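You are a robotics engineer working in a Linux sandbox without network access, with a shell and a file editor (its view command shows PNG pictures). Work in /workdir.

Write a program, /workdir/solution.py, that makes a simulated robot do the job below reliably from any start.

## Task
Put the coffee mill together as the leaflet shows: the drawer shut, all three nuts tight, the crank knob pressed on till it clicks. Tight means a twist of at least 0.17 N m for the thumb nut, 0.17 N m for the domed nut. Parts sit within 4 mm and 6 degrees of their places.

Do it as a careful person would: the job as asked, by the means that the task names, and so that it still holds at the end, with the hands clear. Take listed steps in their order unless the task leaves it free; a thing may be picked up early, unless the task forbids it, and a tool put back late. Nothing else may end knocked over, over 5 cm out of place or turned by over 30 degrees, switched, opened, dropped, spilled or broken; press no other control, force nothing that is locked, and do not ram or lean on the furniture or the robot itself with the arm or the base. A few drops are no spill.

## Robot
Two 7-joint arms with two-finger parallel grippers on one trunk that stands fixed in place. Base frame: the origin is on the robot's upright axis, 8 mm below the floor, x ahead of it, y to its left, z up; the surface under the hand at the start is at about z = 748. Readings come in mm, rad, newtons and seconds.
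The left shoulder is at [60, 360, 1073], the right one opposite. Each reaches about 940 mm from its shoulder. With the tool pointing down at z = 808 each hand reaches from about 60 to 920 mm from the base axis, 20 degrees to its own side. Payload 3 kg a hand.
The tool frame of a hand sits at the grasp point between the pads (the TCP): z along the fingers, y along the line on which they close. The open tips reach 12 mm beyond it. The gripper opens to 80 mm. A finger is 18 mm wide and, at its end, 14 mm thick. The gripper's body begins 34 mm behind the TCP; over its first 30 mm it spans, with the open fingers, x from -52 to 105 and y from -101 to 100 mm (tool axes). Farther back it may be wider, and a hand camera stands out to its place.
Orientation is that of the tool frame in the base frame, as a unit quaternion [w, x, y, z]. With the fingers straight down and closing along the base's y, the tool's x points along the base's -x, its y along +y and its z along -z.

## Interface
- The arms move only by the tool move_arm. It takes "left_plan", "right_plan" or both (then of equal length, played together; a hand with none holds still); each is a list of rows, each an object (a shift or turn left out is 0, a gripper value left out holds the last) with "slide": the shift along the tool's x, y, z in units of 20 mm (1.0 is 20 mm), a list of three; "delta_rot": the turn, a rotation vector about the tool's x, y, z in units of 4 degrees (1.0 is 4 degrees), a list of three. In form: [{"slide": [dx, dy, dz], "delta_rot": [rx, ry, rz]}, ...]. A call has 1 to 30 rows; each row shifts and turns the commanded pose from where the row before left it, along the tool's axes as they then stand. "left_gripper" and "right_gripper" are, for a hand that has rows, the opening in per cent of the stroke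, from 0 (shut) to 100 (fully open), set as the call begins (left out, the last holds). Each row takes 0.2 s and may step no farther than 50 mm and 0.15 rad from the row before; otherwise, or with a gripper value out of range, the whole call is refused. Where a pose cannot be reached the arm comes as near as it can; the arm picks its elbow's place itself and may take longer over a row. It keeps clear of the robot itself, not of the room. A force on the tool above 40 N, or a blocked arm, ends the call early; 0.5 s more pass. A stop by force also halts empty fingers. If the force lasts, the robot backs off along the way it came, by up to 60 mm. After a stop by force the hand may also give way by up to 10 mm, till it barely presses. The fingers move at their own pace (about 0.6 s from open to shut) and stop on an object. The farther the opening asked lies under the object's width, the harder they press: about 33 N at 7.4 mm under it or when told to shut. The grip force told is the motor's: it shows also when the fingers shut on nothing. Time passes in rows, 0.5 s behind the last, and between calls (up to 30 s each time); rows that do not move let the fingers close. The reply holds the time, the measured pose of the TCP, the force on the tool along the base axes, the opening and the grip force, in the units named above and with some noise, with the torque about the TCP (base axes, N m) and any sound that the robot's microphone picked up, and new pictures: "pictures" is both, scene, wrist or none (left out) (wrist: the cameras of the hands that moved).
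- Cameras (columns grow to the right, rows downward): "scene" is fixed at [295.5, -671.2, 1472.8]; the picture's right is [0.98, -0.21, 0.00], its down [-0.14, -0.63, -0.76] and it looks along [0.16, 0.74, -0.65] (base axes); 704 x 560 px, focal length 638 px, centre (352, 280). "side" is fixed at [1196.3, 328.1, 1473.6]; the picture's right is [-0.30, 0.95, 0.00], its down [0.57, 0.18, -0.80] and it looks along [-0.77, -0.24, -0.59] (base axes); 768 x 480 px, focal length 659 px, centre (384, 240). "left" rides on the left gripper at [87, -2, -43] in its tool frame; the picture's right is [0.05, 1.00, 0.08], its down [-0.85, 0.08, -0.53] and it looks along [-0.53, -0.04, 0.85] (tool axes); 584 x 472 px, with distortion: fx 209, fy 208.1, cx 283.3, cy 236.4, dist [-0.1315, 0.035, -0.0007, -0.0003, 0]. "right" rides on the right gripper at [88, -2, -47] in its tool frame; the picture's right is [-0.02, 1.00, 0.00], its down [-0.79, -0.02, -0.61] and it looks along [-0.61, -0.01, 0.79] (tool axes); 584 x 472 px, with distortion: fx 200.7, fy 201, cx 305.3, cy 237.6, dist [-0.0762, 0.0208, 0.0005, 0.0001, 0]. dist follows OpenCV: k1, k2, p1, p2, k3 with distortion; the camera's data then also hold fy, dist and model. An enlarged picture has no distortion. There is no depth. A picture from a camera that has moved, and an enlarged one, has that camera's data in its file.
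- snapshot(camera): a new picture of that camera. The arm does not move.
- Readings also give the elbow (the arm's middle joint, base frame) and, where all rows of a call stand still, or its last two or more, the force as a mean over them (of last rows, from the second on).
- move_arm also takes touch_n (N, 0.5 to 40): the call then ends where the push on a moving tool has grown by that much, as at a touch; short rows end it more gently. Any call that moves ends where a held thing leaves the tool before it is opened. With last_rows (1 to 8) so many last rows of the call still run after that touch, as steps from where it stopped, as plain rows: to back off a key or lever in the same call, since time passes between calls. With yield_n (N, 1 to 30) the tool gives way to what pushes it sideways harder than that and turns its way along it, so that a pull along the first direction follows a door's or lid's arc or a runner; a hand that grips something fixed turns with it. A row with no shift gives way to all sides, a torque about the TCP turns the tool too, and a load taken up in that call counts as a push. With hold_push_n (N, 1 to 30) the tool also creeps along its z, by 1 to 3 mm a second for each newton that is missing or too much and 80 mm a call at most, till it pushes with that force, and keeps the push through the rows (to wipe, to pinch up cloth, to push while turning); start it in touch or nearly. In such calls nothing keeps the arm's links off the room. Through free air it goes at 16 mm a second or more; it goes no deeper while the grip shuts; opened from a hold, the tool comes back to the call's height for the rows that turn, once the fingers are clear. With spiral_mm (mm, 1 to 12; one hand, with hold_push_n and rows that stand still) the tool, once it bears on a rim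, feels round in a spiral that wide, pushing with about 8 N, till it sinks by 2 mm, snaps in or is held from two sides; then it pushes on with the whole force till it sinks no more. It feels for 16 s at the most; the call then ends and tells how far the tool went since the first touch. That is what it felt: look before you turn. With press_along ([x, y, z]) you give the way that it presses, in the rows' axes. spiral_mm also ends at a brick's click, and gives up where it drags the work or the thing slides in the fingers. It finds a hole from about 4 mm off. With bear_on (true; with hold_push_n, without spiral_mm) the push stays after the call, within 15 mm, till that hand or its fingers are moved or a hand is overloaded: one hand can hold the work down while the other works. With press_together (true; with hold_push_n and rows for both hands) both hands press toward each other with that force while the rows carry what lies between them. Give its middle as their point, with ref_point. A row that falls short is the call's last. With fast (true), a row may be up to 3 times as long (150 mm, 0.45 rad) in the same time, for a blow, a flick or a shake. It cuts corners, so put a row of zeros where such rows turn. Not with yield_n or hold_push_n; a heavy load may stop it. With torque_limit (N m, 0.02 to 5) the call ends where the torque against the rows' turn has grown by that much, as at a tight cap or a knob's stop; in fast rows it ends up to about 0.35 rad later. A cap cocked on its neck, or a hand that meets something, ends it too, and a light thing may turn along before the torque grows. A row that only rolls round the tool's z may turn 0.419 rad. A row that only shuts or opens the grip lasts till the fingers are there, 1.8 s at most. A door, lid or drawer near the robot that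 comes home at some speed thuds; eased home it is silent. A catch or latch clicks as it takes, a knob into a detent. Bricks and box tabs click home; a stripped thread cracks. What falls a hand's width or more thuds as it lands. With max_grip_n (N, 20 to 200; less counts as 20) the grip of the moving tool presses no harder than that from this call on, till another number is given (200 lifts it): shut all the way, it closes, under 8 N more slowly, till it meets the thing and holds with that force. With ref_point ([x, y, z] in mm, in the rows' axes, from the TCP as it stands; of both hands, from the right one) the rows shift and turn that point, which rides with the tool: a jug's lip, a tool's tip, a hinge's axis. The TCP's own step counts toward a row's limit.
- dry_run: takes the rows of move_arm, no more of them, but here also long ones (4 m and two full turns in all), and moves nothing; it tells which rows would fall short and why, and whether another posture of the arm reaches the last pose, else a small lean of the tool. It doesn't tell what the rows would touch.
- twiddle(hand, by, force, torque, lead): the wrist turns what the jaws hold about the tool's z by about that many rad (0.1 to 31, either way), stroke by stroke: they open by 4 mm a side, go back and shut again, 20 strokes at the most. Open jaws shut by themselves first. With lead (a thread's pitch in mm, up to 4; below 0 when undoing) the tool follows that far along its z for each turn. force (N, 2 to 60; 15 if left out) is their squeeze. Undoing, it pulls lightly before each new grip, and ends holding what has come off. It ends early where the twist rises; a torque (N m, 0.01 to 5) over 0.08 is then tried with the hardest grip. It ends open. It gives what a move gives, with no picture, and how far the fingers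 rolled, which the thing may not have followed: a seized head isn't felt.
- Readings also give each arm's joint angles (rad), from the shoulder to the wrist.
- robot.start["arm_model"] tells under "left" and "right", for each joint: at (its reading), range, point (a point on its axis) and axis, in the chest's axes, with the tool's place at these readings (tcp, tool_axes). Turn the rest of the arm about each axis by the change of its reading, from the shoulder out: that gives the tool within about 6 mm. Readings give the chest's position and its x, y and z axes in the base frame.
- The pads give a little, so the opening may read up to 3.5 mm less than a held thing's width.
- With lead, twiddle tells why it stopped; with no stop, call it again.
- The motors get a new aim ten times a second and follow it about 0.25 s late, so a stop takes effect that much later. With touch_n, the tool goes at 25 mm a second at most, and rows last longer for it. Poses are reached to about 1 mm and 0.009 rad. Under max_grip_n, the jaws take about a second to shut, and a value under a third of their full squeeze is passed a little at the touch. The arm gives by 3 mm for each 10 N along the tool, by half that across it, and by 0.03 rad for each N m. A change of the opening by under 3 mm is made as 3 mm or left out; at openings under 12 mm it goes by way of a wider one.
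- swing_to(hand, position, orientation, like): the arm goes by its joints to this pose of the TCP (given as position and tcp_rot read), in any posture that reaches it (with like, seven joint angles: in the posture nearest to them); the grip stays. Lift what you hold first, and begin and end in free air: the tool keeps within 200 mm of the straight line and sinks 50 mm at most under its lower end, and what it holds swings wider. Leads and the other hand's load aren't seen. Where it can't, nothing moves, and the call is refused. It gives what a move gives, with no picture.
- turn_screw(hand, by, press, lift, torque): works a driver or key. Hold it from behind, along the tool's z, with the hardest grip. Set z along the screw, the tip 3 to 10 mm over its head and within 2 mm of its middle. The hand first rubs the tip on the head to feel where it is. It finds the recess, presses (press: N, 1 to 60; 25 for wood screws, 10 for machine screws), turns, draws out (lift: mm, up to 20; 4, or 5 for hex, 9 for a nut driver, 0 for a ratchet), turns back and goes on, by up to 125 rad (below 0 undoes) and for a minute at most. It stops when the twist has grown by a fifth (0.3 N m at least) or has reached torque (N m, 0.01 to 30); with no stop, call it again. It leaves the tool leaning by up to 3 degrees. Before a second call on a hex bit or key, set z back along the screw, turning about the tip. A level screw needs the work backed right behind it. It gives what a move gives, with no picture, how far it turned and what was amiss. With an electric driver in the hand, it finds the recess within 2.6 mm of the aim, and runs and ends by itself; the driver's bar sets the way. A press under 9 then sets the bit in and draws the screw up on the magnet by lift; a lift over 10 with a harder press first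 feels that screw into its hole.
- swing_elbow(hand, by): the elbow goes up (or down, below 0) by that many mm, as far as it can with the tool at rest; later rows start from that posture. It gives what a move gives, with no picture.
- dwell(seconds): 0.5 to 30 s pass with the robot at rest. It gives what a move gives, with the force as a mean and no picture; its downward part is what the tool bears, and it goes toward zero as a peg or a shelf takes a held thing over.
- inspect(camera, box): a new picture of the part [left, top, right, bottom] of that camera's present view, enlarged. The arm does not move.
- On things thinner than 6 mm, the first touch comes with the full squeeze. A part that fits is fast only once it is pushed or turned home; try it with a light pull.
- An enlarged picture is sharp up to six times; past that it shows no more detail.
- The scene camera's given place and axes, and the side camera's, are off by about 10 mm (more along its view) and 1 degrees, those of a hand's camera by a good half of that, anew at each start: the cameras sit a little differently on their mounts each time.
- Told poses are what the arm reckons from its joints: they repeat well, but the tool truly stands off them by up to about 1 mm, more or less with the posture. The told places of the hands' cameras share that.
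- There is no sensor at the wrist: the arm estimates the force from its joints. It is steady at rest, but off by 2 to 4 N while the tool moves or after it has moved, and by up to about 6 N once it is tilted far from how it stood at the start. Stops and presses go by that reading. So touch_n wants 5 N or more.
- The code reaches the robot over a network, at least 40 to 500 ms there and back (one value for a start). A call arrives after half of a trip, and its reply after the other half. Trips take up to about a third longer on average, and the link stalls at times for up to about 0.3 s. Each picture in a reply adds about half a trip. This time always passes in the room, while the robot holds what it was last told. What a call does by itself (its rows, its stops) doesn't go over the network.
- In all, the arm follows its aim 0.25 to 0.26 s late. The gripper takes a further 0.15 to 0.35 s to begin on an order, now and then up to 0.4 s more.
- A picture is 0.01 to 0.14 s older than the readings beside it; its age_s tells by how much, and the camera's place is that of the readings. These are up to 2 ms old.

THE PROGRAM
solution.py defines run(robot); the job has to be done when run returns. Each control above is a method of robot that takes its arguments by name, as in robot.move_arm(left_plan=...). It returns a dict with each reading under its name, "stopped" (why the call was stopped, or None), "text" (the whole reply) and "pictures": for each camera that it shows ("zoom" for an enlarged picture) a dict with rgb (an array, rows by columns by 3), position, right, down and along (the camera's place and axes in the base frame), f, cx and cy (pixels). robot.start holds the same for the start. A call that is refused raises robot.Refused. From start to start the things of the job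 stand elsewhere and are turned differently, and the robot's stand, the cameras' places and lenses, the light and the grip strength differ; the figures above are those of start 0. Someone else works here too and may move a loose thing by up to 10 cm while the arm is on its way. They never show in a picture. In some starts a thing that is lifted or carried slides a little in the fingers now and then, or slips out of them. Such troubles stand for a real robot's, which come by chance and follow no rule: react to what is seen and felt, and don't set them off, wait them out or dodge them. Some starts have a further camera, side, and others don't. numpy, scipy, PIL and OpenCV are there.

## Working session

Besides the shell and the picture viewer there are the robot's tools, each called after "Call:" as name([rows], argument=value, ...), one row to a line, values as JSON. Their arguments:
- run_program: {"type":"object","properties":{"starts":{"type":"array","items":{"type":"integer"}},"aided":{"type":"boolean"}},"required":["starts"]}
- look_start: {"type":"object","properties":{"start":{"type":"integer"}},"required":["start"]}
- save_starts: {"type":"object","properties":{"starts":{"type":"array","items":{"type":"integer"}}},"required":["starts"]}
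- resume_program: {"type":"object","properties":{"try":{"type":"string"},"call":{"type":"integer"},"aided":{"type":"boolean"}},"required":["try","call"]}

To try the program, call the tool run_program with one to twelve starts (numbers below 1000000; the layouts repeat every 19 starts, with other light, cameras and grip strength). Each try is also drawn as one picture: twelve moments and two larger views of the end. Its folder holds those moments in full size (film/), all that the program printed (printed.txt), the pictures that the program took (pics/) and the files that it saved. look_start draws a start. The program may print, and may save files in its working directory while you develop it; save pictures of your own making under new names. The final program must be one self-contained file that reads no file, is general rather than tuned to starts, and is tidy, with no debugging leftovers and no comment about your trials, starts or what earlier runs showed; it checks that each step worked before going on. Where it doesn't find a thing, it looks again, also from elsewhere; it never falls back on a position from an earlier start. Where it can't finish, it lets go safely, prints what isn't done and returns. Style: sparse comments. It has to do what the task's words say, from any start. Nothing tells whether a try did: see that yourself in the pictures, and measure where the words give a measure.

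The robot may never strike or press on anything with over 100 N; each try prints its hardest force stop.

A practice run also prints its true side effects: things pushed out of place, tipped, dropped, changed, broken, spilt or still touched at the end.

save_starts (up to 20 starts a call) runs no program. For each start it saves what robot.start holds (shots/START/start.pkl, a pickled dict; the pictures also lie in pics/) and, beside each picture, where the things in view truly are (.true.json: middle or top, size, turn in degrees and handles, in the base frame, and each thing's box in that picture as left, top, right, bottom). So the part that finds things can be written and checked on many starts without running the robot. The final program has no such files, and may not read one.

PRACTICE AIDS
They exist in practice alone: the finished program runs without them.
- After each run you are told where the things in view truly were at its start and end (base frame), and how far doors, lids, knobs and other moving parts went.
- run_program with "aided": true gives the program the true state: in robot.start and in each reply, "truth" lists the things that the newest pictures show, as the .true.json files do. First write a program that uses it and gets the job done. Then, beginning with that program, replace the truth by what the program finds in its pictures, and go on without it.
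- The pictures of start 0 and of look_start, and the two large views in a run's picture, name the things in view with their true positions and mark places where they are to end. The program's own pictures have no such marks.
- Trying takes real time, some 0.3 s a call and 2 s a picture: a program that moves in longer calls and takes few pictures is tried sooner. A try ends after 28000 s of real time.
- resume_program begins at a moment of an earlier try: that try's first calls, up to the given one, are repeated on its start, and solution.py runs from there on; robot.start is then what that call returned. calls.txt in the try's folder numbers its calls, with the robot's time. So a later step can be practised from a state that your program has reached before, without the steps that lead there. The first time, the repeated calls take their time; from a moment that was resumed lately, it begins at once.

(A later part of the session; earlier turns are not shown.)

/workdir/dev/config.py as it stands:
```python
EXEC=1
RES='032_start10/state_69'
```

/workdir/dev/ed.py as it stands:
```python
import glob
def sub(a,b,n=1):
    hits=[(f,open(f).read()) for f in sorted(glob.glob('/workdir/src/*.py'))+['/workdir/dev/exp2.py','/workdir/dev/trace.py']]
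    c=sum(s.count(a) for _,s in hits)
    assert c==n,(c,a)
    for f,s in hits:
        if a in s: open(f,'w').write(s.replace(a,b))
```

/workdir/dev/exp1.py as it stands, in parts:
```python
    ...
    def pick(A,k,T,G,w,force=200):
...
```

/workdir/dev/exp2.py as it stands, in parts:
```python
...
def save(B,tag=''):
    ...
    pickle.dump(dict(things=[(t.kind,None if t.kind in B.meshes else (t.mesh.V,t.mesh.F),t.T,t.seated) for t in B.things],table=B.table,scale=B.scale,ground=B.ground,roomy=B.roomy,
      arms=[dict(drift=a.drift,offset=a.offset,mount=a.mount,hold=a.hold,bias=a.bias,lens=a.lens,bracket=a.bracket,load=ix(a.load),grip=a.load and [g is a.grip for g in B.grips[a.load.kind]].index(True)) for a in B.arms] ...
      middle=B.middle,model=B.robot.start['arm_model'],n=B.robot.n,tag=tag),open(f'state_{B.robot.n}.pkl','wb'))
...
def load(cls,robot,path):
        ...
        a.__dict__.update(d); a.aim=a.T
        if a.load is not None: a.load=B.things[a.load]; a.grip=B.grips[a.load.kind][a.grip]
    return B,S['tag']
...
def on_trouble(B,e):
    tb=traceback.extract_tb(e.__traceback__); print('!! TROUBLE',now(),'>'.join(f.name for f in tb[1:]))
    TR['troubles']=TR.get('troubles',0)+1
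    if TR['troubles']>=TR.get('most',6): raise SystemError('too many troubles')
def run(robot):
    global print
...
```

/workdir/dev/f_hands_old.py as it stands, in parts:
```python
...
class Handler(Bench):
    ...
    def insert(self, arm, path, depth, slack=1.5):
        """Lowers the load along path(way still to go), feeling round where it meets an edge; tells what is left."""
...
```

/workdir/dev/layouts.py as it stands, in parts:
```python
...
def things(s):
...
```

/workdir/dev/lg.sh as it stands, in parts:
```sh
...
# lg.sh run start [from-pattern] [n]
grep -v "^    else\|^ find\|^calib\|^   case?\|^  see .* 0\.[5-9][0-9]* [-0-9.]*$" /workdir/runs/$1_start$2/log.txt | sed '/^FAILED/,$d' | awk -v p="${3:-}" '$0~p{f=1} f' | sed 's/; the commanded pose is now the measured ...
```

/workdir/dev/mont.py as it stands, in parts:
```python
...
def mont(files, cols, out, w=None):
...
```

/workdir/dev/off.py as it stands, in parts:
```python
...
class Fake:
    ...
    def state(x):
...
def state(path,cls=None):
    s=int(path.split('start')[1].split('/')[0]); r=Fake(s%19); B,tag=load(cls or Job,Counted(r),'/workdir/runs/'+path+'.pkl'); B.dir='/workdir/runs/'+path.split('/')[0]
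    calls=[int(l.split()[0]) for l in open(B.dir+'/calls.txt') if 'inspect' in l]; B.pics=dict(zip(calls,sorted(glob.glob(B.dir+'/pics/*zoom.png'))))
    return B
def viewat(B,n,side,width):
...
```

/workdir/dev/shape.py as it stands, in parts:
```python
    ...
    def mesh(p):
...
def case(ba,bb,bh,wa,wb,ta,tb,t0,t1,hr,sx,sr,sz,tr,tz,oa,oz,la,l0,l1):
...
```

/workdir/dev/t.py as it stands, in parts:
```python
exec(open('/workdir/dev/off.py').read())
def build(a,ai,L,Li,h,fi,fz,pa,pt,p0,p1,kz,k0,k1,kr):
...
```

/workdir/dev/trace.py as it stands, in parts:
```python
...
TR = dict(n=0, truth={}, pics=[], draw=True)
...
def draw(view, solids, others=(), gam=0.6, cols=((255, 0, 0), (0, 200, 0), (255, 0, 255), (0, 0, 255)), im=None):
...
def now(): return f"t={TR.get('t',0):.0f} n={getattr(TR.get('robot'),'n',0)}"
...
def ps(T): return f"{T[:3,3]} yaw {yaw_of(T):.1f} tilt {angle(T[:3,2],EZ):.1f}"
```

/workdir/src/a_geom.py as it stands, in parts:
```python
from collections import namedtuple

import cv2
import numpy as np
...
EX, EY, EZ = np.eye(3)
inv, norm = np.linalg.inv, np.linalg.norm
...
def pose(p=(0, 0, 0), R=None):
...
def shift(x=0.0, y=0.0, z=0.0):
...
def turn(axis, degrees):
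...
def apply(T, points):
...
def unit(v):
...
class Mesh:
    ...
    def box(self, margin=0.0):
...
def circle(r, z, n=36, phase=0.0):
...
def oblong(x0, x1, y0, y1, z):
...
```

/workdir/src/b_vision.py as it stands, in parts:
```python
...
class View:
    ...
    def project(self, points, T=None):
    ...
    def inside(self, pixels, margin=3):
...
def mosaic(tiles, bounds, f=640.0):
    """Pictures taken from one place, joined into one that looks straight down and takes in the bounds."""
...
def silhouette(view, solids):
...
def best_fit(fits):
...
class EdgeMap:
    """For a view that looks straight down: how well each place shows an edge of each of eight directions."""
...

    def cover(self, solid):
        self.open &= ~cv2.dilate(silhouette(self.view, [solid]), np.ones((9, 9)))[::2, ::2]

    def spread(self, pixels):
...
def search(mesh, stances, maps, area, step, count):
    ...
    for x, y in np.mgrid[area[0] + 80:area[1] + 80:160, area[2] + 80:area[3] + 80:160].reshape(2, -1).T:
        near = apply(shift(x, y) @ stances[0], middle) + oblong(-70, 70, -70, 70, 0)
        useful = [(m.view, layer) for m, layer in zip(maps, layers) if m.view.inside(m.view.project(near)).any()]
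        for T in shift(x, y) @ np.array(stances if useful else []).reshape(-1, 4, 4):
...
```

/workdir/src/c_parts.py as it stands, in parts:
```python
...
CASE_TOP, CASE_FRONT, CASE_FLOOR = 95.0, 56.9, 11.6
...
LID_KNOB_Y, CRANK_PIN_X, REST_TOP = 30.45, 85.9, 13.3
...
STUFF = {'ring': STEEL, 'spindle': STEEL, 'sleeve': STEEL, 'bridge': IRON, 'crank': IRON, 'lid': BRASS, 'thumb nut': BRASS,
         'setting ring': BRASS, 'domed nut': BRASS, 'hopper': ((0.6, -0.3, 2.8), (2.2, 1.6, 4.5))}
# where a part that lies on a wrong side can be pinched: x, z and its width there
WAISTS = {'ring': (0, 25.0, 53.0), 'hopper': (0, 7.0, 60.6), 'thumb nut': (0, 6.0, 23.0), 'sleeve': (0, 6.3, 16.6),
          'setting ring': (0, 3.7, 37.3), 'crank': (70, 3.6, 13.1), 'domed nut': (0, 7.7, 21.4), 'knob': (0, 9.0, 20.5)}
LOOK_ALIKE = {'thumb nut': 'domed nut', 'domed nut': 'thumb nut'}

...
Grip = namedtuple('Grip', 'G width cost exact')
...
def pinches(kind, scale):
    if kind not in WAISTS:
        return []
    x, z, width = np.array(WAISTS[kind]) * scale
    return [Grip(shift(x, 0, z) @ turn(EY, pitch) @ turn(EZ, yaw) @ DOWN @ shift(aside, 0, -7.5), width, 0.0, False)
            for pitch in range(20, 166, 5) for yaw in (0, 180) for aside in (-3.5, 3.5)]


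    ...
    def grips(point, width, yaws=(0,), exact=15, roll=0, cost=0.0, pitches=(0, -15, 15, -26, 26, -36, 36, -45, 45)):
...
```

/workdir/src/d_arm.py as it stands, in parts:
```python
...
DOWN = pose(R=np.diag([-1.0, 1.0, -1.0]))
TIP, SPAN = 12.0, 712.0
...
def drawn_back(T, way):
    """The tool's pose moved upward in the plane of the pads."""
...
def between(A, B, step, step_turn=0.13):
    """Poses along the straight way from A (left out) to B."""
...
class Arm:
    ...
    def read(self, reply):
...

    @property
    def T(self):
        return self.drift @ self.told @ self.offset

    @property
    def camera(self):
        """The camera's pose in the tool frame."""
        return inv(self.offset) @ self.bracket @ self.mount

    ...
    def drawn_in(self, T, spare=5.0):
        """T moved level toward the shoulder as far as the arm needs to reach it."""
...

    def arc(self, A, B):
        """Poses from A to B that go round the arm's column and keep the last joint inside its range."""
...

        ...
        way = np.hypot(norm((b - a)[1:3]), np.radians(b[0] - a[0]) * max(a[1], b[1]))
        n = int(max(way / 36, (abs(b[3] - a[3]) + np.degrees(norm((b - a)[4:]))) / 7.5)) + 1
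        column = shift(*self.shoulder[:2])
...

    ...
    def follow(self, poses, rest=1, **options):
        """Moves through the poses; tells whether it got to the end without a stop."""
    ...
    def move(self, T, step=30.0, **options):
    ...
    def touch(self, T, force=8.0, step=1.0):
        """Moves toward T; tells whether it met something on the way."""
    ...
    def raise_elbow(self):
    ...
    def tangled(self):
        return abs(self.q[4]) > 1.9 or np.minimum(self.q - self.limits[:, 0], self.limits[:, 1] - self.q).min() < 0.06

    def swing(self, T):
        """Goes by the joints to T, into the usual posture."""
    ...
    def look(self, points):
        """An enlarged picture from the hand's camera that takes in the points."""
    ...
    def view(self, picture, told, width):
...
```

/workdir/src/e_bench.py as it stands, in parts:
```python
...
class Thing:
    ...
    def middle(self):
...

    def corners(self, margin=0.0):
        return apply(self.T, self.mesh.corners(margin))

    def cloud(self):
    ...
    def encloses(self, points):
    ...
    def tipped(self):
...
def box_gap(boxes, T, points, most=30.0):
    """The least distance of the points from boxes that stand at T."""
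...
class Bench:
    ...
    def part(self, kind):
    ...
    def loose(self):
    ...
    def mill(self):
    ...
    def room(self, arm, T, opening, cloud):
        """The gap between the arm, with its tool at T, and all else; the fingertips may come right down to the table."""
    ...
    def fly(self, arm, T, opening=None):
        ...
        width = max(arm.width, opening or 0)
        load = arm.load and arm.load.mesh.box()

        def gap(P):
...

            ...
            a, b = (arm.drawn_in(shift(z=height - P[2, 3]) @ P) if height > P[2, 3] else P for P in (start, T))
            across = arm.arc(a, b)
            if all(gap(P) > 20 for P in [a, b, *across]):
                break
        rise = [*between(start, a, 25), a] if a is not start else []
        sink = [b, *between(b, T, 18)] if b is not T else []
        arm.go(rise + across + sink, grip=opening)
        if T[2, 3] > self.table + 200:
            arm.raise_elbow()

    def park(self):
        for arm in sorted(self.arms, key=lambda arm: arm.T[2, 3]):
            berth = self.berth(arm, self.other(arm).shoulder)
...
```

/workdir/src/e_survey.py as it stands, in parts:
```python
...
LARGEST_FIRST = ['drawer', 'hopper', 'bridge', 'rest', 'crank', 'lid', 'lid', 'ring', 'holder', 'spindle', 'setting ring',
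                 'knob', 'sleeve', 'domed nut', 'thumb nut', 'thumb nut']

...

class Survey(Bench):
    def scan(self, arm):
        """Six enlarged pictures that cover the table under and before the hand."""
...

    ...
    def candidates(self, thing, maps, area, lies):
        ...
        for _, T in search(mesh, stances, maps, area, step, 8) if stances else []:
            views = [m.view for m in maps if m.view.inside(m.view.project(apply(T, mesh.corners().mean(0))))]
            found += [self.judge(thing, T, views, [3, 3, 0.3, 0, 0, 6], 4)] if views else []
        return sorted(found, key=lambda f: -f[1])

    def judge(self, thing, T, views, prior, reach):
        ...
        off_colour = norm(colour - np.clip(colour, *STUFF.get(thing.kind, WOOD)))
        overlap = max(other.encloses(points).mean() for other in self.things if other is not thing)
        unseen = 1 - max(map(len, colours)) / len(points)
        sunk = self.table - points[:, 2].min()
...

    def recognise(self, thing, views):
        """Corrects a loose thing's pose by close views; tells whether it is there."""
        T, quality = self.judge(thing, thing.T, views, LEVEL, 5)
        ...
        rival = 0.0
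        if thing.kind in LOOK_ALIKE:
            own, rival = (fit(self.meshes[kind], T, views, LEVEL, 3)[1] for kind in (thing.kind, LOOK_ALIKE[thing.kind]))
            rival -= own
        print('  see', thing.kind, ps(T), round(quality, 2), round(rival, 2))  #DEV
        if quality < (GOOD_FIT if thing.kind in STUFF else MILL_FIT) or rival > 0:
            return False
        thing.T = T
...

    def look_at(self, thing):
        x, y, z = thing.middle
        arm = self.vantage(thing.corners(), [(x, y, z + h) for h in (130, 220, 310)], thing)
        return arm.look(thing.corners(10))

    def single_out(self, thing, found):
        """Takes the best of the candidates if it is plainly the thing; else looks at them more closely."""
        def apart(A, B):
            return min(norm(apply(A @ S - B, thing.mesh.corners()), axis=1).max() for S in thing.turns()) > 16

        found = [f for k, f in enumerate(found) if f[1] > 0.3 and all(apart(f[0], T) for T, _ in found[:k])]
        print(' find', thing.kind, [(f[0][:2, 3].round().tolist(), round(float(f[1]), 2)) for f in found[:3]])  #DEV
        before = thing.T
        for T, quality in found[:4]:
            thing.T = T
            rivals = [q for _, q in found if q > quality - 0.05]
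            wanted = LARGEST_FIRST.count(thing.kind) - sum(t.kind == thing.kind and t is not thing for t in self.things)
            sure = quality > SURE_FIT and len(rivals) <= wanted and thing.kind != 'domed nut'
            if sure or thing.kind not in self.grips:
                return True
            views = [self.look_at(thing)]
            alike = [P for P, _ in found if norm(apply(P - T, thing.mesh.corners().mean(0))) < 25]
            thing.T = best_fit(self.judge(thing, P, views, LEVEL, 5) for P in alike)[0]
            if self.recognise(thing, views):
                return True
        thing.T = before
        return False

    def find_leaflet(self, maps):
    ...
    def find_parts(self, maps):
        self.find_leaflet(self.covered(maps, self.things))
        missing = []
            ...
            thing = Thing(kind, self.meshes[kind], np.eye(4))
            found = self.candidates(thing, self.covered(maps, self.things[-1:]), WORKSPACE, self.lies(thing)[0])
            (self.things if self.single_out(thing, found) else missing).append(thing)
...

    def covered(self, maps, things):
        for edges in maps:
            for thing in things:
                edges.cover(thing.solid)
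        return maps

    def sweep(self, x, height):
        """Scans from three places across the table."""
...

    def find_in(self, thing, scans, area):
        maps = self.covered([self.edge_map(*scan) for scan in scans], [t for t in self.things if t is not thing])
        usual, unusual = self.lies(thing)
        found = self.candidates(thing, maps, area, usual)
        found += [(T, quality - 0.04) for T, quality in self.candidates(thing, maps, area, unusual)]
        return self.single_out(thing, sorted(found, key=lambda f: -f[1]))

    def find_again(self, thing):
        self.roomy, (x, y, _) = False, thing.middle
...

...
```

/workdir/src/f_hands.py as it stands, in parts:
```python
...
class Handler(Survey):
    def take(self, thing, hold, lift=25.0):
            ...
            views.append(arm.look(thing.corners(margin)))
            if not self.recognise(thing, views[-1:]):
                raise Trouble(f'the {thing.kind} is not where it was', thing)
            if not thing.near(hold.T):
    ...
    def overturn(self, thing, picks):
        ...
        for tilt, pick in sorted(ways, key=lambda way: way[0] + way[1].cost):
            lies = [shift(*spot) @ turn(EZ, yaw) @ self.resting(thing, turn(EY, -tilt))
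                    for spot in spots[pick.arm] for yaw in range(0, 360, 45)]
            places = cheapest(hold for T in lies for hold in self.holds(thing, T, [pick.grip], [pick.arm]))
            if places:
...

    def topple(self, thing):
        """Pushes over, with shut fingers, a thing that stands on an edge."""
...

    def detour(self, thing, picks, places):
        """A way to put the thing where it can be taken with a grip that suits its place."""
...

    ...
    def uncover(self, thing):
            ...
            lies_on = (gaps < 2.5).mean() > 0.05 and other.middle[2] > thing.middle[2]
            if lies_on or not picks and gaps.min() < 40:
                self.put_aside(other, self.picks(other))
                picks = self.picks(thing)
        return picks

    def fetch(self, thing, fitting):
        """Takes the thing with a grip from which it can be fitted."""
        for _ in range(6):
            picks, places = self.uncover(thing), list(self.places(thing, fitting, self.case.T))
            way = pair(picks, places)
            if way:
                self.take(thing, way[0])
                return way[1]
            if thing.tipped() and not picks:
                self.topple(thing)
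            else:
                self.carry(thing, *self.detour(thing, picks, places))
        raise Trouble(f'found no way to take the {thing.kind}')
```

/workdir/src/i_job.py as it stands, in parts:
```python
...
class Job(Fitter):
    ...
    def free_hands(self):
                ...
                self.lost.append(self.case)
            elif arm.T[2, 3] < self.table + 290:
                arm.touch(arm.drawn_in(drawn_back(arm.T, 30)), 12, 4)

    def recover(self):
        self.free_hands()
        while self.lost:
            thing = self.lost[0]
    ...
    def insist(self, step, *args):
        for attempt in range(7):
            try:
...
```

```bash
cd /workdir; cp -r src /tmp/src_033; cat > /tmp/e.py <<'E'
import sys; sys.path.insert(0,'/workdir/dev')
from ed import sub
# ---- finding
sub('''        overlap = max(other.encloses(points).mean() for other in self.things if other is not thing)
''','''        overlap = max((t.encloses(points).mean() for t in self.things if t is not thing and t.size < 2.5 * thing.size), default=0)
''')
sub('''    def corners(self, margin=0.0):
        return apply(self.T, self.mesh.corners(margin))
''','''    @property
    def size(self):
        return norm(np.ptp(self.mesh.V, axis=0))

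    def corners(self, margin=0.0):
        return apply(self.T, self.mesh.corners(margin))
''')
sub('''    def recognise(self, thing, views):
''','''    def recognise(self, thing, views, leeway=0.0):
''')
sub('''        if thing.kind in LOOK_ALIKE:
''','''        if thing.kind in LOOK_ALIKE and T[2, 2] > -0.9:
''')
sub('''        if quality < (GOOD_FIT if thing.kind in STUFF else MILL_FIT) or rival > 0:
''','''        if quality + leeway < (GOOD_FIT if thing.kind in STUFF else MILL_FIT) or rival > 0:
''')
sub('''    def look_at(self, thing):
        x, y, z = thing.middle
        arm = self.vantage(thing.corners(), [(x, y, z + h) for h in (130, 220, 310)], thing)
        return arm.look(thing.corners(10))
''','''    def look_at(self, thing):
        x, y, z = thing.middle
        arm = self.vantage(thing.corners(), [(x, y, z + h) for h in (130, 220, 310)], thing)
        return arm.look(thing.corners(15))

    def look_closer(self, thing, starts):
        """Looks from near at where the thing seems to be, trying every way that it may lie there."""
        views, level = [self.look_at(thing)], shift(z=thing.cloud()[:, 2].min() - self.table)
        found = [self.judge(thing, T, views, LEVEL, 5) for T in starts]
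        if best_fit(found)[1] < 0.6:
            maps = [EdgeMap(mosaic(views, thing.corners(25)))]
            for lie in sum(self.lies(thing), []):
                found += [self.judge(thing, T, views, LEVEL, 3)
                          for T, _ in self.candidates(thing, maps, around(thing.middle, 80), [level @ lie])[:2]]
        thing.T = best_fit(found)[0]
        return self.recognise(thing, views)
''')
sub('''        found = [f for k, f in enumerate(found) if f[1] > 0.3 and all(apart(f[0], T) for T, _ in found[:k])]
''','''        found = sorted(found, key=lambda f: -f[1])
        found = [f for k, f in enumerate(found) if f[1] > 0.27 and all(apart(f[0], T) for T, _ in found[:k])]
''')
sub('''        before = thing.T
        for T, quality in found[:4]:
            thing.T = T
            rivals = [q for _, q in found if q > quality - 0.05]
            wanted = LARGEST_FIRST.count(thing.kind) - sum(t.kind == thing.kind and t is not thing for t in self.things)
            sure = quality > SURE_FIT and len(rivals) <= wanted and thing.kind != 'domed nut'
            if sure or thing.kind not in self.grips:
                return True
            views = [self.look_at(thing)]
            alike = [P for P, _ in found if norm(apply(P - T, thing.mesh.corners().mean(0))) < 25]
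            thing.T = best_fit(self.judge(thing, P, views, LEVEL, 5) for P in alike)[0]
            if self.recognise(thing, views):
                return True
        thing.T = before
        return False
''','''        if not found or thing.kind not in self.grips and found[0][1] < 0.3:
            return False
        before, (thing.T, quality) = thing.T, found[0]
        wanted = LARGEST_FIRST.count(thing.kind) - sum(t.kind == thing.kind for t in self.things)
        sure = quality > SURE_FIT and sum(q > quality - 0.05 for _, q in found) <= wanted and thing.kind != 'domed nut'
        if sure or thing.kind not in self.grips:
            return True
        places = np.array([apply(T, thing.mesh.corners().mean(0)) for T, _ in found])
        alike = norm(places - places[:, None], axis=2) < 20
        for k in [k for k in range(len(found)) if not alike[k, :k].any()][:4]:
            thing.T = found[k][0]
            if self.look_closer(thing, [found[j][0] for j in np.flatnonzero(alike[k])]):
                return True
        thing.T = before
        return False
''')
sub('''        maps = self.covered([self.edge_map(*scan) for scan in scans], [t for t in self.things if t is not thing])
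        usual, unusual = self.lies(thing)
        found = self.candidates(thing, maps, area, usual)
        found += [(T, quality - 0.04) for T, quality in self.candidates(thing, maps, area, unusual)]
        return self.single_out(thing, sorted(found, key=lambda f: -f[1]))
''','''        """Seeks the thing on the bare table, then before, in and on the other things."""
        others, lies = [t for t in self.things if t is not thing], sum(self.lies(thing), [])
        maps = self.covered([self.edge_map(*scan) for scan in scans], others)
        if self.single_out(thing, [f for lie in lies for f in self.candidates(thing, maps, area, [lie])]):
            return True
        maps = self.covered([self.edge_map(*scan) for scan in scans], [t for t in others if t.size < 1.2 * thing.size])
        found = self.candidates(thing, maps, area, lies)
        for other in (t for t in others if t.kind in PERCHES):
            level = shift(z=other.T[2, 3] + PERCHES[other.kind] * self.scale - self.table)
            found += [(T, quality) for T, quality in self.candidates(thing, maps, around(other.middle, 80), level @ lies)
                      if box_gap(other.mesh.box(), other.T, apply(T, thing.mesh.V)) < 1]
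        return self.single_out(thing, found)
''')
sub('''LOOK_ALIKE = {''','''# the heights at which a fallen part may come to lie in or on another thing
PERCHES = {'case': CASE_TOP, 'drawer': 3.5, 'lid': 8.45, 'rest': 4.0}
LOOK_ALIKE = {''')
sub('''            if not self.recognise(thing, views[-1:]):
''','''            if not self.recognise(thing, views[-1:], 0.05 * len(views)):
''')
# ---- pinches
sub('''# where a part that lies on a wrong side can be pinched: x, z and its width there
WAISTS = {'ring': (0, 25.0, 53.0), 'hopper': (0, 7.0, 60.6), 'thumb nut': (0, 6.0, 23.0), 'sleeve': (0, 6.3, 16.6),
          'setting ring': (0, 3.7, 37.3), 'crank': (70, 3.6, 13.1), 'domed nut': (0, 7.7, 21.4), 'knob': (0, 9.0, 20.5)}
''','''# where a part that lies on a wrong side can be pinched: x, z, its width there and the yaw of the pads
WAISTS = {'ring': [(0, 25.0, 53.0, 0)], 'hopper': [(0, 7.0, 60.6, 0)], 'thumb nut': [(0, 6.0, 23.0, 0)],
          'sleeve': [(0, 6.3, 16.6, 0)], 'setting ring': [(0, 3.7, 37.3, 0)], 'domed nut': [(0, 7.7, 21.4, 0)],
          'knob': [(0, 9.0, 20.5, 0)], 'crank': [(70, 3.6, 13.1, 0), (CRANK_PIN_X, 20.0, 7.2, 90), (CRANK_PIN_X, 20.0, 7.2, -90)]}
''')
sub('''    if kind not in WAISTS:
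        return []
    x, z, width = np.array(WAISTS[kind]) * scale
    return [Grip(shift(x, 0, z) @ turn(EY, pitch) @ turn(EZ, yaw) @ DOWN @ shift(aside, 0, -7.5), width, 0.0, False)
            for pitch in range(20, 166, 5) for yaw in (0, 180) for aside in (-3.5, 3.5)]
''','''    return [Grip(shift(x * scale, 0, z * scale) @ turn(EZ, side) @ turn(EY, pitch) @ turn(EZ, yaw) @ DOWN @ shift(aside, 0, -7.5),
                 width * scale, 0.0, False) for x, z, width, side in WAISTS.get(kind, [])
            for pitch in range(20, 91 if side else 166, 5) for yaw in (0, 180) for aside in (-3.5, 3.5)]
''')
sub('''            lies = [shift(*spot) @ turn(EZ, yaw) @ self.resting(thing, turn(EY, -tilt))
                    for spot in spots[pick.arm] for yaw in range(0, 360, 45)]
''','''            lie = self.resting(thing, turn(unit(np.cross(EZ, pick.grip.G[:3, 2])), tilt))
            lies = [shift(*spot) @ turn(EZ, yaw) @ lie for spot in spots[pick.arm] for yaw in range(0, 360, 45)]
''')
# ---- pushing
s=open('/workdir/src/f_hands.py').read()
a=s.index('    def topple(self, thing):'); b=s.index('    def detour(')
s=s[:a]+'''    def push(self, thing, way, level, course):
        """Pushes the thing with the shut fingertips, from that level on; tells whether a hand could get at it.

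        course: the tips' way from where they meet the thing, as (ahead, up).
        """
        points, cloud = thing.cloud(), self.cloud(thing)
        cloud, points = cloud[norm(cloud - thing.middle, axis=1) < 420], points[points[:, 2] > self.table + level - 3]
        first = points.mean(0) + way * ((points - points.mean(0)) @ way).min()
        axes = shift(*first[:2], self.table + level) @ turn(EZ, np.degrees(np.arctan2(way[1], way[0])))
        options = []
        for lean, yaw in np.mgrid[-42:43:21, 0:360:90].reshape(2, -1).T:
            tool = shift(-14 if yaw % 180 else -9, -lean / 7) @ turn(EX, lean) @ turn(EZ, yaw) @ DOWN @ shift(z=-TIP)
            tools = [axes @ shift(ahead, 0, up) @ tool for ahead, up in [(-6, 30), (-6, 0), (0, 0), *course]]
            options += [(max(map(arm.strain, tools)), arm, tools) for arm in self.arms]
        for strain, arm, tools in sorted(options, key=lambda option: option[0]):
            if strain < np.inf and all(self.room(arm, T, 0, cloud) > 2 and self.reaches(arm, T) for T in tools):
                print('push', thing.kind, arm.side, ps(thing.T), way, course, now())  #DEV
                self.travel(arm, tools[0], 0)
                arm.follow([T for A, B in zip(tools, tools[1:]) for T in between(A, B, 4)], touch_n=10)
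                arm.move(shift(z=40) @ arm.aim, 8)
                thing.T = pose(way * course[-1][0]) @ thing.T
                self.find_again(thing)
                return True
        return False

    def topple(self, thing):
        """Pushes over a thing that stands on an edge."""
        height = thing.cloud()[:, 2].max() - self.table
        way = unit((0.1 * thing.T[:3, 1] - thing.T[:3, 2]) * [1, 1, 0])
        return self.push(thing, way, height - 7, [(0.5 * height, 0.1 * height), (min(1.5 * height, 55), 0.1 * height)])

    def shove(self, thing):
        """Pushes a thing that the fingers can't get round toward where it has more room."""
        points, tree, moves = thing.cloud()[::5, :2], cKDTree(self.cloud(thing)[:, :2]), []
        for way in circle(1, 0):
            gaps = np.array([tree.query(points + ahead * way[:2])[0].mean() for ahead in range(0, 121, 10)])
            ahead = 10 * (np.minimum(gaps, 50) * np.logical_and.accumulate(gaps > gaps[0] - 1.5)).argmax()
            if ahead and cv2.pointPolygonTest(self.ground, (thing.middle + ahead * way)[:2], True) > -20:
                moves.append((ahead / 10 - min(gaps[ahead // 10], 50), way, ahead))
        level = np.clip(thing.middle[2] - self.table - 4, 2, 8)
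        return any(self.push(thing, way, level, [(ahead / 2, 0), (ahead, 0)]) for _, way, ahead in sorted(moves, key=lambda m: m[0]))

'''+s[b:]
open('/workdir/src/f_hands.py','w').write(s)
sub('''            if lies_on or not picks and gaps.min() < 40:
                self.put_aside(other, self.picks(other))
                picks = self.picks(thing)
''','''            holds = (lies_on or not picks and gaps.min() < 40) and self.picks(other)
            if holds:
                self.put_aside(other, holds)
                picks = self.picks(thing)
''')
sub('''        for _ in range(6):
            picks, places = self.uncover(thing), list(self.places(thing, fitting, self.case.T))
''','''        for _ in range(6):
            if thing.tipped() and thing.kind not in WAISTS and not self.picks(thing) and self.topple(thing):
                continue
            picks, places = self.uncover(thing), list(self.places(thing, fitting, self.case.T))
''')
sub('''            if thing.tipped() and not picks:
                self.topple(thing)
            else:
                self.carry(thing, *self.detour(thing, picks, places))
''','''            if picks:
                self.carry(thing, *self.detour(thing, picks, places))
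            elif not self.shove(thing):
                break
''')
# ---- pace and posture
sub('''    def arc(self, A, B):''','''    def arc(self, A, B, step):''')
sub('''way / 36,''','''way / step,''')
sub('''            across = arm.arc(a, b)
''','''            across = arm.arc(a, b, 36 * pace)
''')
sub('''        load = arm.load and arm.load.mesh.box()
''','''        load, pace = (arm.load.mesh.box(), 0.55) if arm.load else (None, 1.0)
''')
sub('''between(start, a, 25), a]''','''between(start, a, 25 * pace), a]''')
sub('''            elif arm.T[2, 3] < self.table + 290:
                arm.touch(arm.drawn_in(drawn_back(arm.T, 30)), 12, 4)
''','''            elif arm.T[2, 3] < self.table + 290:
                arm.touch(arm.drawn_in(drawn_back(arm.T, 30)), 12, 4)
            if arm.tangled():
                arm.follow(between(arm.aim, shift(z=self.table + 380 - arm.T[2, 3]) @ arm.aim, 15))
                arm.swing(self.berth(arm, self.other(arm).shoulder))
''')
sub('''        if T[2, 3] > self.table + 200:
            arm.raise_elbow()
''','''        if T[2, 3] > self.table + 200:
            arm.raise_elbow()
        if T[2, 3] > self.table + 350 and arm.tangled():
            arm.swing(T)
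''')
sub('''        return abs(self.q[4]) > 1.9 or np''','''        return np.abs(self.q[[2, 4]]).max() > 2.0 or np''')
sub("for attempt in range(7):","for attempt in range(10):")
sub("grip=a.load and [g is a.grip for g in B.grips[a.load.kind]].index(True))","grip=a.load and next((k for k,g in enumerate(B.grips[a.load.kind]) if g is a.grip),tuple(a.grip)))")
sub("a.grip=B.grips[a.load.kind][a.grip]","a.grip=Grip(*a.grip) if isinstance(a.grip,tuple) else B.grips[a.load.kind][a.grip]")
sub("    TR['troubles']=TR.get('troubles',0)+1\n","    TR['troubles']=TR.get('troubles',0)+1\n    if B.ground is not None: save(B,(14-len(B.mill())+1,None))\n")
E
python3 /tmp/e.py; grep "^carry hopper" runs/032_start1/log.txt; cat > dev/t2.py <<'E'
exec(open('/workdir/dev/off.py').read())
for run,kind,side,n0,close,fix in (('032_start0','domed nut','right',537,[544,546],{}),('032_start1','thumb nut','left',847,[854,856],{'hopper':None})):
  for c in close:
    B=state(run+'/state_69'); t=B.part(kind); B.look_at=lambda th: viewat(B,c,side,80)
    for l in open(B.dir+'/log.txt'):
        if l.startswith('####  '+kind): break
        if l.startswith('carry '):
            k=l[6:l.index(' to ')]; p=np.array(l[l.index('[')+1:l.index(']')].split(),float); w=l.split()
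            if float(w[-1])==0: B.part(k).T=pose(p)@turn(EZ,float(w[-3]))
    a=B.arms[side=='right']; scan=(a,[viewat(B,n,side,80) for n in range(n0,n0+6)]); p=scan[1][0].source[1][:3,3]
    t0=time.time(); print(B.find_in(t,[scan],around(p,160)),ps(t.T),time.time()-t0)
    if c==close[0]: print('picks',len(B.picks(t)))
E
python3 dev/t2.py
```

```text
carry hopper to [732.   460.   742.81] yaw 180.0 tilt 0.0bash:  8642 Killed                     python3 dev/t2.py
```

```bash
cd /workdir; (ulimit -v 3000000; python3 -u dev/t2.py 2>&1 | tail -22)
```

```text
 find domed nut []
 find domed nut [([408.0, 478.0], 0.33), ([517.0, 150.0], 0.28)]
  see domed nut [407.52 477.93 763.86] yaw 159.1 tilt 90.0 -0.64 0.0
Traceback (most recent call last):
  File "/workdir/dev/t2.py", line 11, in <module>
    t0=time.time(); print(B.find_in(t,[scan],around(p,160)),ps(t.T),time.time()-t0)
                          ~~~~~~~~~^^^^^^^^^^^^^^^^^^^^^^^^
  File "/workdir/src/e_survey.py", line 299, in find_in
    return self.single_out(thing, found)
           ~~~~~~~~~~~~~~~^^^^^^^^^^^^^^
  File "/workdir/src/e_survey.py", line 235, in single_out
    if self.look_closer(thing, [found[j][0] for j in np.flatnonzero(alike[k])]):
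       ~~~~~~~~~~~~~~~~^^^^^^^^^^^^^^^^^^^^^^^^^^^^^^^^^^^^^^^^^^^^^^^^^^^^^^^^
  File "/workdir/src/e_survey.py", line 209, in look_closer
    maps = [EdgeMap(mosaic(views, thing.corners(25)))]
                    ~~~~~~^^^^^^^^^^^^^^^^^^^^^^^^^^
  File "/workdir/src/b_vision.py", line 76, in mosaic
    total, weight = np.zeros((h, w, 3), np.float32), np.zeros((h, w), np.float32)
                    ~~~~~~~~^^^^^^^^^^^^^^^^^^^^^^^
numpy._core._exceptions._ArrayMemoryError: Unable to allocate 2.53 GiB for an array with shape (20040, 11311, 3) and data type float32
```

```bash
cd /workdir; cat > /tmp/e.py <<'E'
import sys; sys.path.insert(0,'/workdir/dev')
from ed import sub
sub("    corners = f * corners[:, :2] / corners[:, 2:]\n","    corners = f * np.clip(corners[:, :2] / np.maximum(corners[:, 2:], 1), -2, 2)\n")
sub("    w, h = (corners.max(0) - lo).astype(int)\n","    w, h = np.maximum(corners.max(0) - lo, 16).astype(int)\n")
E
python3 /tmp/e.py; python3 - <<'E'
s=open('/workdir/dev/t2.py').read()
s=s.replace("    t0=time.time();","    m=B.covered([B.edge_map(*scan)],[o for o in B.things if o is not t])[0]; im=draw(m.view,[o.solid for o in B.things if o is not t and o.kind!='leaflet']); ims[run]=im; print(p)\n    t0=time.time();").replace("for run,","ims={}\nfor run,")+"mont(list(ims.values()),2,'/workdir/v/a.png',800)\n"
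open('/workdir/dev/t2.py','w').write(s)
E
rm -f v/a.png; (ulimit -v 3000000; python3 -u dev/t2.py 2>&1 | tail -32)
```

```text
[ 489.68  405.17 1096.45]
 find domed nut []
 find domed nut [([408.0, 478.0], 0.33), ([517.0, 150.0], 0.28)]
  see domed nut [407.52 477.93 763.86] yaw 159.1 tilt 90.0 -0.64 0.0
  see domed nut [517.34 150.34 855.01] yaw 16.3 tilt 90.0 -0.64 0.0
False [ 664.57 -218.7   749.25] yaw -0.2 tilt 0.0 3.556413412094116
picks 12
[ 489.68  405.17 1096.45]
 find domed nut []
 find domed nut [([408.0, 478.0], 0.33), ([517.0, 150.0], 0.28)]
  see domed nut [411.98 477.14 759.09] yaw 158.9 tilt 87.8 0.1 0.01
  see domed nut [517.34 150.34 855.01] yaw 16.3 tilt 90.0 -0.64 0.0
False [ 664.57 -218.7   749.25] yaw -0.2 tilt 0.0 3.8799076080322266
[ 420.94  426.22 1135.16]
 find thumb nut [([561.0, 421.0], 0.28)]
  see thumb nut [561.26 420.96 754.73] yaw 83.1 tilt 90.0 -0.63 0.0
 find thumb nut [([580.0, 509.0], 0.51), ([603.0, 513.0], 0.47), ([595.0, 517.0], 0.41)]
  see thumb nut [579.96 509.38 754.72] yaw 101.2 tilt 90.0 -0.63 0.0
  see thumb nut [602.8  512.82 758.07] yaw 100.3 tilt 90.0 -0.63 0.0
  see thumb nut [583.35 423.13 758.07] yaw -84.9 tilt 90.0 -0.63 0.0
  see thumb nut [542.5  503.85 758.07] yaw -67.6 tilt 90.0 -0.63 0.0
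False [565.26 -37.78 743.32] yaw -0.1 tilt 0.0 1.7783317565917969
picks 12
[ 420.94  426.22 1135.16]
 find thumb nut [([561.0, 421.0], 0.28)]
  see thumb nut [561.26 420.96 754.73] yaw 83.1 tilt 90.0 -0.63 0.0
 find thumb nut [([580.0, 509.0], 0.51), ([603.0, 513.0], 0.47), ([595.0, 517.0], 0.41)]
  see thumb nut [579.96 509.38 754.72] yaw 101.2 tilt 90.0 -0.63 0.0
  see thumb nut [602.8  512.82 758.07] yaw 100.3 tilt 90.0 -0.63 0.0
  see thumb nut [583.35 423.13 758.07] yaw -84.9 tilt 90.0 -0.63 0.0
  see thumb nut [542.5  503.85 758.07] yaw -67.6 tilt 90.0 -0.63 0.0
False [565.26 -37.78 743.32] yaw -0.1 tilt 0.0 1.7501459121704102
```

View /workdir/v/a.png

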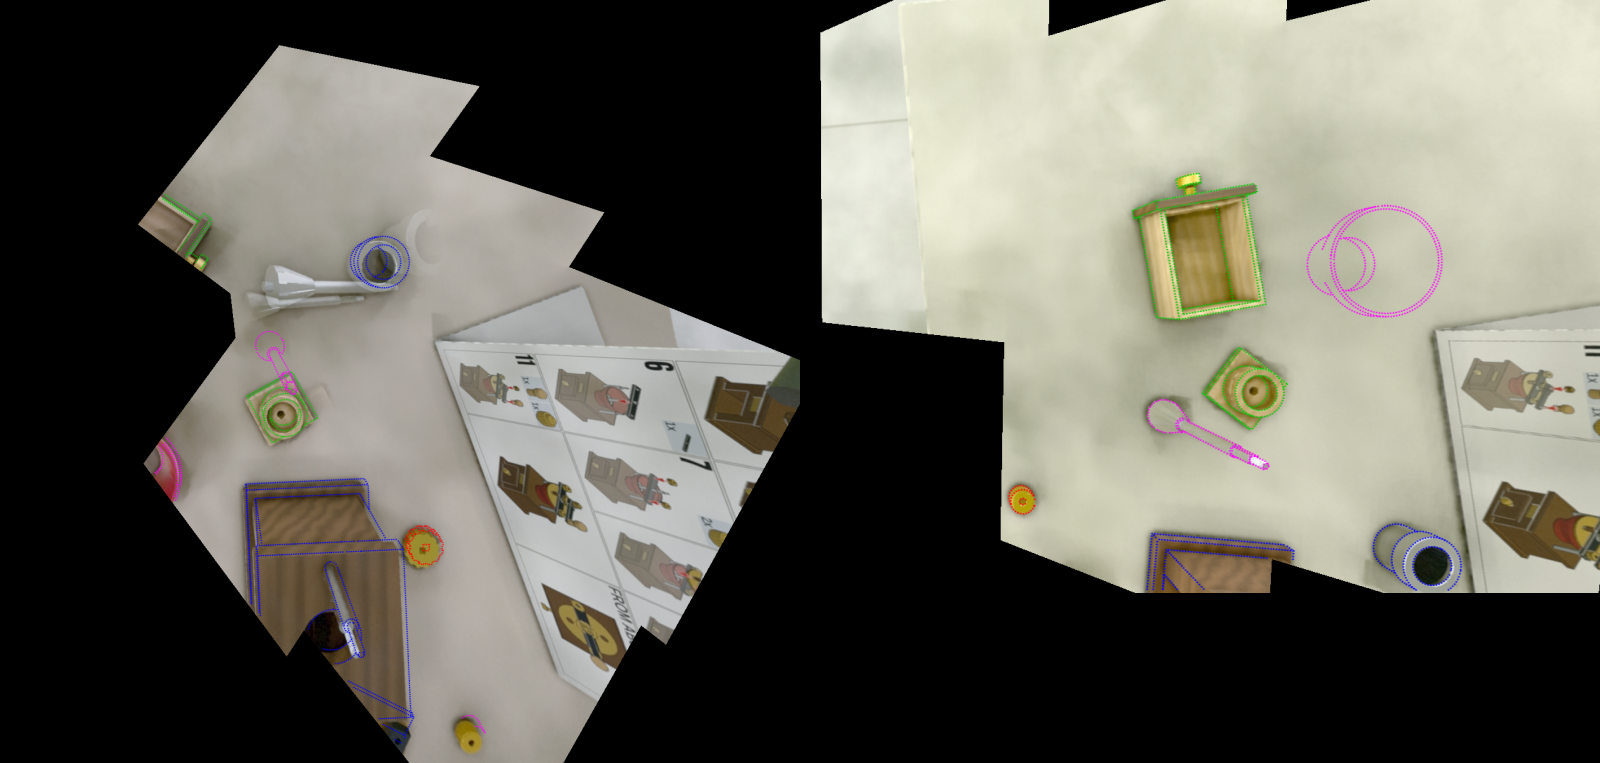

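```bash
cd /workdir; sed -i "s|sorted(glob.glob(B.dir+'/pics/\*zoom.png'))|sorted(glob.glob(B.dir+'/pics/*zoom.png'),key=lambda f:int(os.path.basename(f).split('_')[0]))|" dev/off.py; sed -i '$d' dev/t2.py; (ulimit -v 3000000; python3 -u dev/t2.py 2>&1 | tail -32)
```

```text
False [ 664.57 -218.7   749.25] yaw -0.2 tilt 0.0 3.267028570175171
picks 12
[ 492.54 -199.69 1110.37]
 find domed nut [([362.0, -60.0], 0.35), ([363.0, -64.0], 0.33), ([460.0, -308.0], 0.32)]
  see domed nut [361.6  -59.97 760.29] yaw -28.0 tilt 90.0 -0.64 0.0
  see domed nut [ 458.72 -305.64  765.77] yaw -178.2 tilt 139.0 0.21 -0.05
 find domed nut [([725.0, -180.0], 0.42), ([526.0, 121.0], 0.38), ([727.0, -173.0], 0.3)]
  see domed nut [ 724.71 -180.44  774.08] yaw -136.7 tilt 139.0 -0.64 0.0
  see domed nut [526.24 120.57 854.99] yaw 102.4 tilt 90.0 -0.64 0.0
  see domed nut [ 579.74 -172.73  763.98] yaw 152.3 tilt 90.0 -0.64 0.0
False [ 664.57 -218.7   749.25] yaw -0.2 tilt 0.0 3.400402784347534
[ 740.78  303.32 1104.08]
 find thumb nut [([735.0, 413.0], 0.44), ([735.0, 413.0], 0.41), ([741.0, 403.0], 0.4)]
  see thumb nut [736.72 419.12 743.3 ] yaw 1.6 tilt 0.0 0.29 0.01
  see thumb nut [709.26 455.86 754.72] yaw 166.9 tilt 90.0 0.08 -0.05
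 find thumb nut [([722.0, -33.0], 0.53), ([738.0, -19.0], 0.5), ([621.0, 429.0], 0.43)]
  see thumb nut [722.23 -32.63 758.27] yaw 171.9 tilt 90.0 -0.63 0.0
  see thumb nut [621.46 428.91 754.72] yaw 96.8 tilt 90.0 -0.63 0.0
  see thumb nut [680.82 162.68 754.72] yaw -5.1 tilt 90.0 -0.63 0.0
  see thumb nut [609.59 184.53 846.73] yaw -26.7 tilt 90.0 -0.63 0.0
False [565.26 -37.78 743.32] yaw -0.1 tilt 0.0 6.104186058044434
picks 12
[ 740.78  303.32 1104.08]
 find thumb nut [([735.0, 413.0], 0.44), ([735.0, 413.0], 0.41), ([741.0, 403.0], 0.4)]
  see thumb nut [737.69 419.36 743.59] yaw -1.6 tilt 9.8 0.35 -0.02
  see thumb nut [727.24 463.74 754.72] yaw 143.0 tilt 90.0 0.02 -0.0
 find thumb nut [([722.0, -33.0], 0.53), ([738.0, -19.0], 0.5), ([621.0, 429.0], 0.43)]
  see thumb nut [722.23 -32.63 758.27] yaw 171.9 tilt 90.0 -0.63 0.0
  see thumb nut [621.46 428.91 754.72] yaw 96.8 tilt 90.0 -0.63 0.0
  see thumb nut [680.82 162.68 754.72] yaw -5.1 tilt 90.0 -0.63 0.0
  see thumb nut [609.59 184.53 846.73] yaw -26.7 tilt 90.0 -0.63 0.0
False [565.26 -37.78 743.32] yaw -0.1 tilt 0.0 6.513858079910278
```

```bash
cd /workdir; cat > dev/t3.py <<'E'
exec(open('/workdir/dev/off.py').read())
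ims=[]
for run,kind,side,close,p0 in (('032_start0','domed nut','right',[544,546],(460,-308)),('032_start1','thumb nut','left',[854,856],(735,413))):
  for c in close:
    B=state(run+'/state_69'); t=B.part(kind); v=viewat(B,c,side,80)
    if run[-1]=='1': B.part('hopper').T=shift(732,460,742.8)
    t.T=shift(*p0)@B.lies(t)[0][0]
    m=EdgeMap(mosaic([v],t.corners(25))); S=[]
    for lie in sum(B.lies(t),[]):
        F=B.candidates(t,[m],around(t.middle,80),[lie]); G=[B.judge(t,T,[v],LEVEL,3) for T,_ in F[:4]]
        print(c,[round(float(q),2) for _,q in F],[round(float(q),2) for _,q in G]); S.append((t.mesh,best_fit(G)[0]))
    o=B.part('hopper' if run[-1]=='1' else 'knob')
    ims.append(draw(v,[S[1 if run[-1]=='1' else 2],o.solid])[::-1,::-1].copy())
mont(ims,4,'/workdir/v/a.png',480)
E
rm -f v/a.png; python3 dev/t3.py
```

```text
544 [] []Traceback (most recent call last):
  File "/workdir/dev/t3.py", line 11, in <module>
    print(c,[round(float(q),2) for _,q in F],[round(float(q),2) for _,q in G]); S.append((t.mesh,best_fit(G)[0]))
                                                                                                 ~~~~~~~~^^^
  File "/workdir/src/b_vision.py", line 224, in best_fit
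    return max(fits, key=lambda f: f[1])
ValueError: max() iterable argument is empty
```

View /workdir/v/a.png

```text
The path /workdir/v/a.png does not exist. Please provide a valid path.
```

```bash
cd /workdir; sed -i 's/best_fit(G)\[0\]/best_fit(G)[0] if G else t.T/' dev/t3.py; python3 dev/t3.py
```

```text
544 [] []
544 [] []
544 [] []
546 [] []
546 [] []
546 [] []
854 [] []
854 [] []
854 [] []
856 [] []
856 [] []
856 [] []
```

View /workdir/v/a.png

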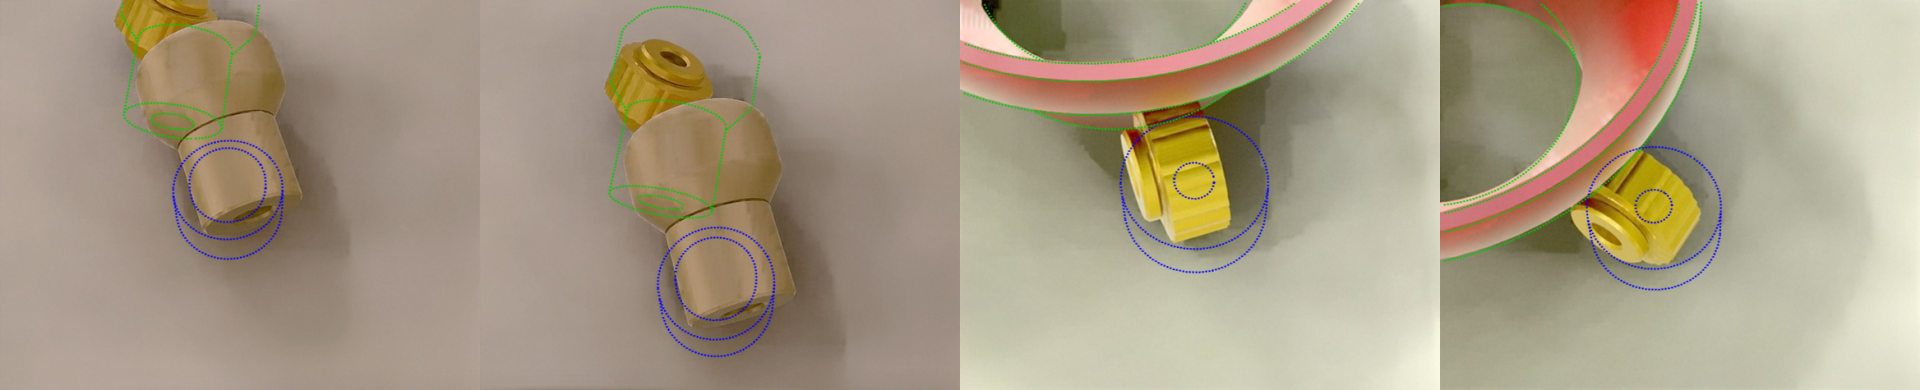

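```bash
cd /workdir; cat > /tmp/e.py <<'E'
import sys; sys.path.insert(0,'/workdir/dev')
from ed import sub
sub("middle) + oblong(-70, 70, -70, 70, 0)\n","middle) + np.mgrid[-70:71:70, -70:71:70, :1].reshape(3, -1).T\n")
sub('''            views = [m.view for m in maps if m.view.inside(m.view.project(apply(T, mesh.corners().mean(0))))]
''','''            views = showing(maps, apply(T, mesh.corners().mean(0)))
''')
sub('''class Survey(Bench):
''','''def showing(maps, point):
    return [m.view for m in maps if m.view.inside(m.view.project(point))]


def covered(maps, things):
    return [edges.covered([thing.solid for thing in things]) for edges in maps]


class Survey(Bench):
''')
sub('''    def covered(self, maps, things):
        for edges in maps:
            for thing in things:
                edges.cover(thing.solid)
        return maps

''','')
sub('''    def cover(self, solid):
        self.open &= ~cv2.dilate(silhouette(self.view, [solid]), np.ones((9, 9)))[::2, ::2]
''','''    def covered(self, solids):
        edges = copy(self)
        edges.open = self.open & ~cv2.dilate(silhouette(self.view, solids), np.ones((9, 9)))[::2, ::2]
        return edges
''')
sub("from collections import namedtuple\n","from collections import namedtuple\nfrom copy import copy\n")
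sub("self.find_leaflet(self.covered(maps, self.things))","self.find_leaflet(covered(maps, self.things))")
sub("self.covered(maps, self.things[-1:])","covered(maps, self.things)")
s=open('/workdir/src/e_survey.py').read()
a=s.index('    def find_in('); b=s.index('    def find_again(')
s=s[:a]+'''    def check_others(self, thing, maps):
        """Follows up the loose parts that a falling or shifted thing has knocked aside."""
        for other in (t for t in self.loose() if t not in (thing, *(arm.load for arm in self.arms))):
            views = showing(maps, other.middle)
            if views and self.judge(other, other.T, views, LEVEL, 2)[1] < MILL_FIT:
                rest = covered(maps, [t for t in self.things if t not in (thing, other)])
                found = self.candidates(other, rest, around(other.middle, 80), sum(self.lies(other), []))
                print('  other', other.kind, [(ps(T), round(q, 2)) for T, q in found[:1]])  #DEV
                other.T = found[0][0] if found and found[0][1] > SURE_FIT else other.T

    def find_in(self, thing, scans, area):
        """Seeks the thing on the bare table, then before, in and on the other things."""
        maps, lies = [self.edge_map(*scan) for scan in scans], sum(self.lies(thing), [])
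        self.check_others(thing, maps)
        others = [t for t in self.things if t is not thing]
        bare = covered(maps, others)
        if self.single_out(thing, [f for lie in lies for f in self.candidates(thing, bare, area, [lie])]):
            return True
        maps = covered(maps, [t for t in others if t.size < 1.2 * thing.size or t.kind == 'leaflet'])
        found = self.candidates(thing, maps, area, lies)
        for other in (t for t in others if t.kind in PERCHES and showing(maps, t.middle)):
            level = shift(z=other.T[2, 3] + PERCHES[other.kind] * self.scale - self.table)
            found += [(T, quality) for T, quality in self.candidates(thing, maps, around(other.middle, 80), level @ lies)
                      if box_gap(other.mesh.box(), other.T, apply(T, thing.mesh.V)) < 1]
        return self.single_out(thing, [f for f in found if f[1] > GOOD_FIT])

'''+s[b:]
open('/workdir/src/e_survey.py','w').write(s)
E
python3 /tmp/e.py; python3 -u dev/t2.py 2>&1 | grep -v "\-0\.6[34] 0" | tail -42
```

```text
Traceback (most recent call last):
  File "/workdir/dev/t2.py", line 12, in <module>
    m=B.covered([B.edge_map(*scan)],[o for o in B.things if o is not t])[0]; im=draw(m.view,[o.solid for o in B.things if o is not t and o.kind!='leaflet']); ims[run]=im; print(p)
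      ^^^^^^^^^
AttributeError: 'Job' object has no attribute 'covered'
```

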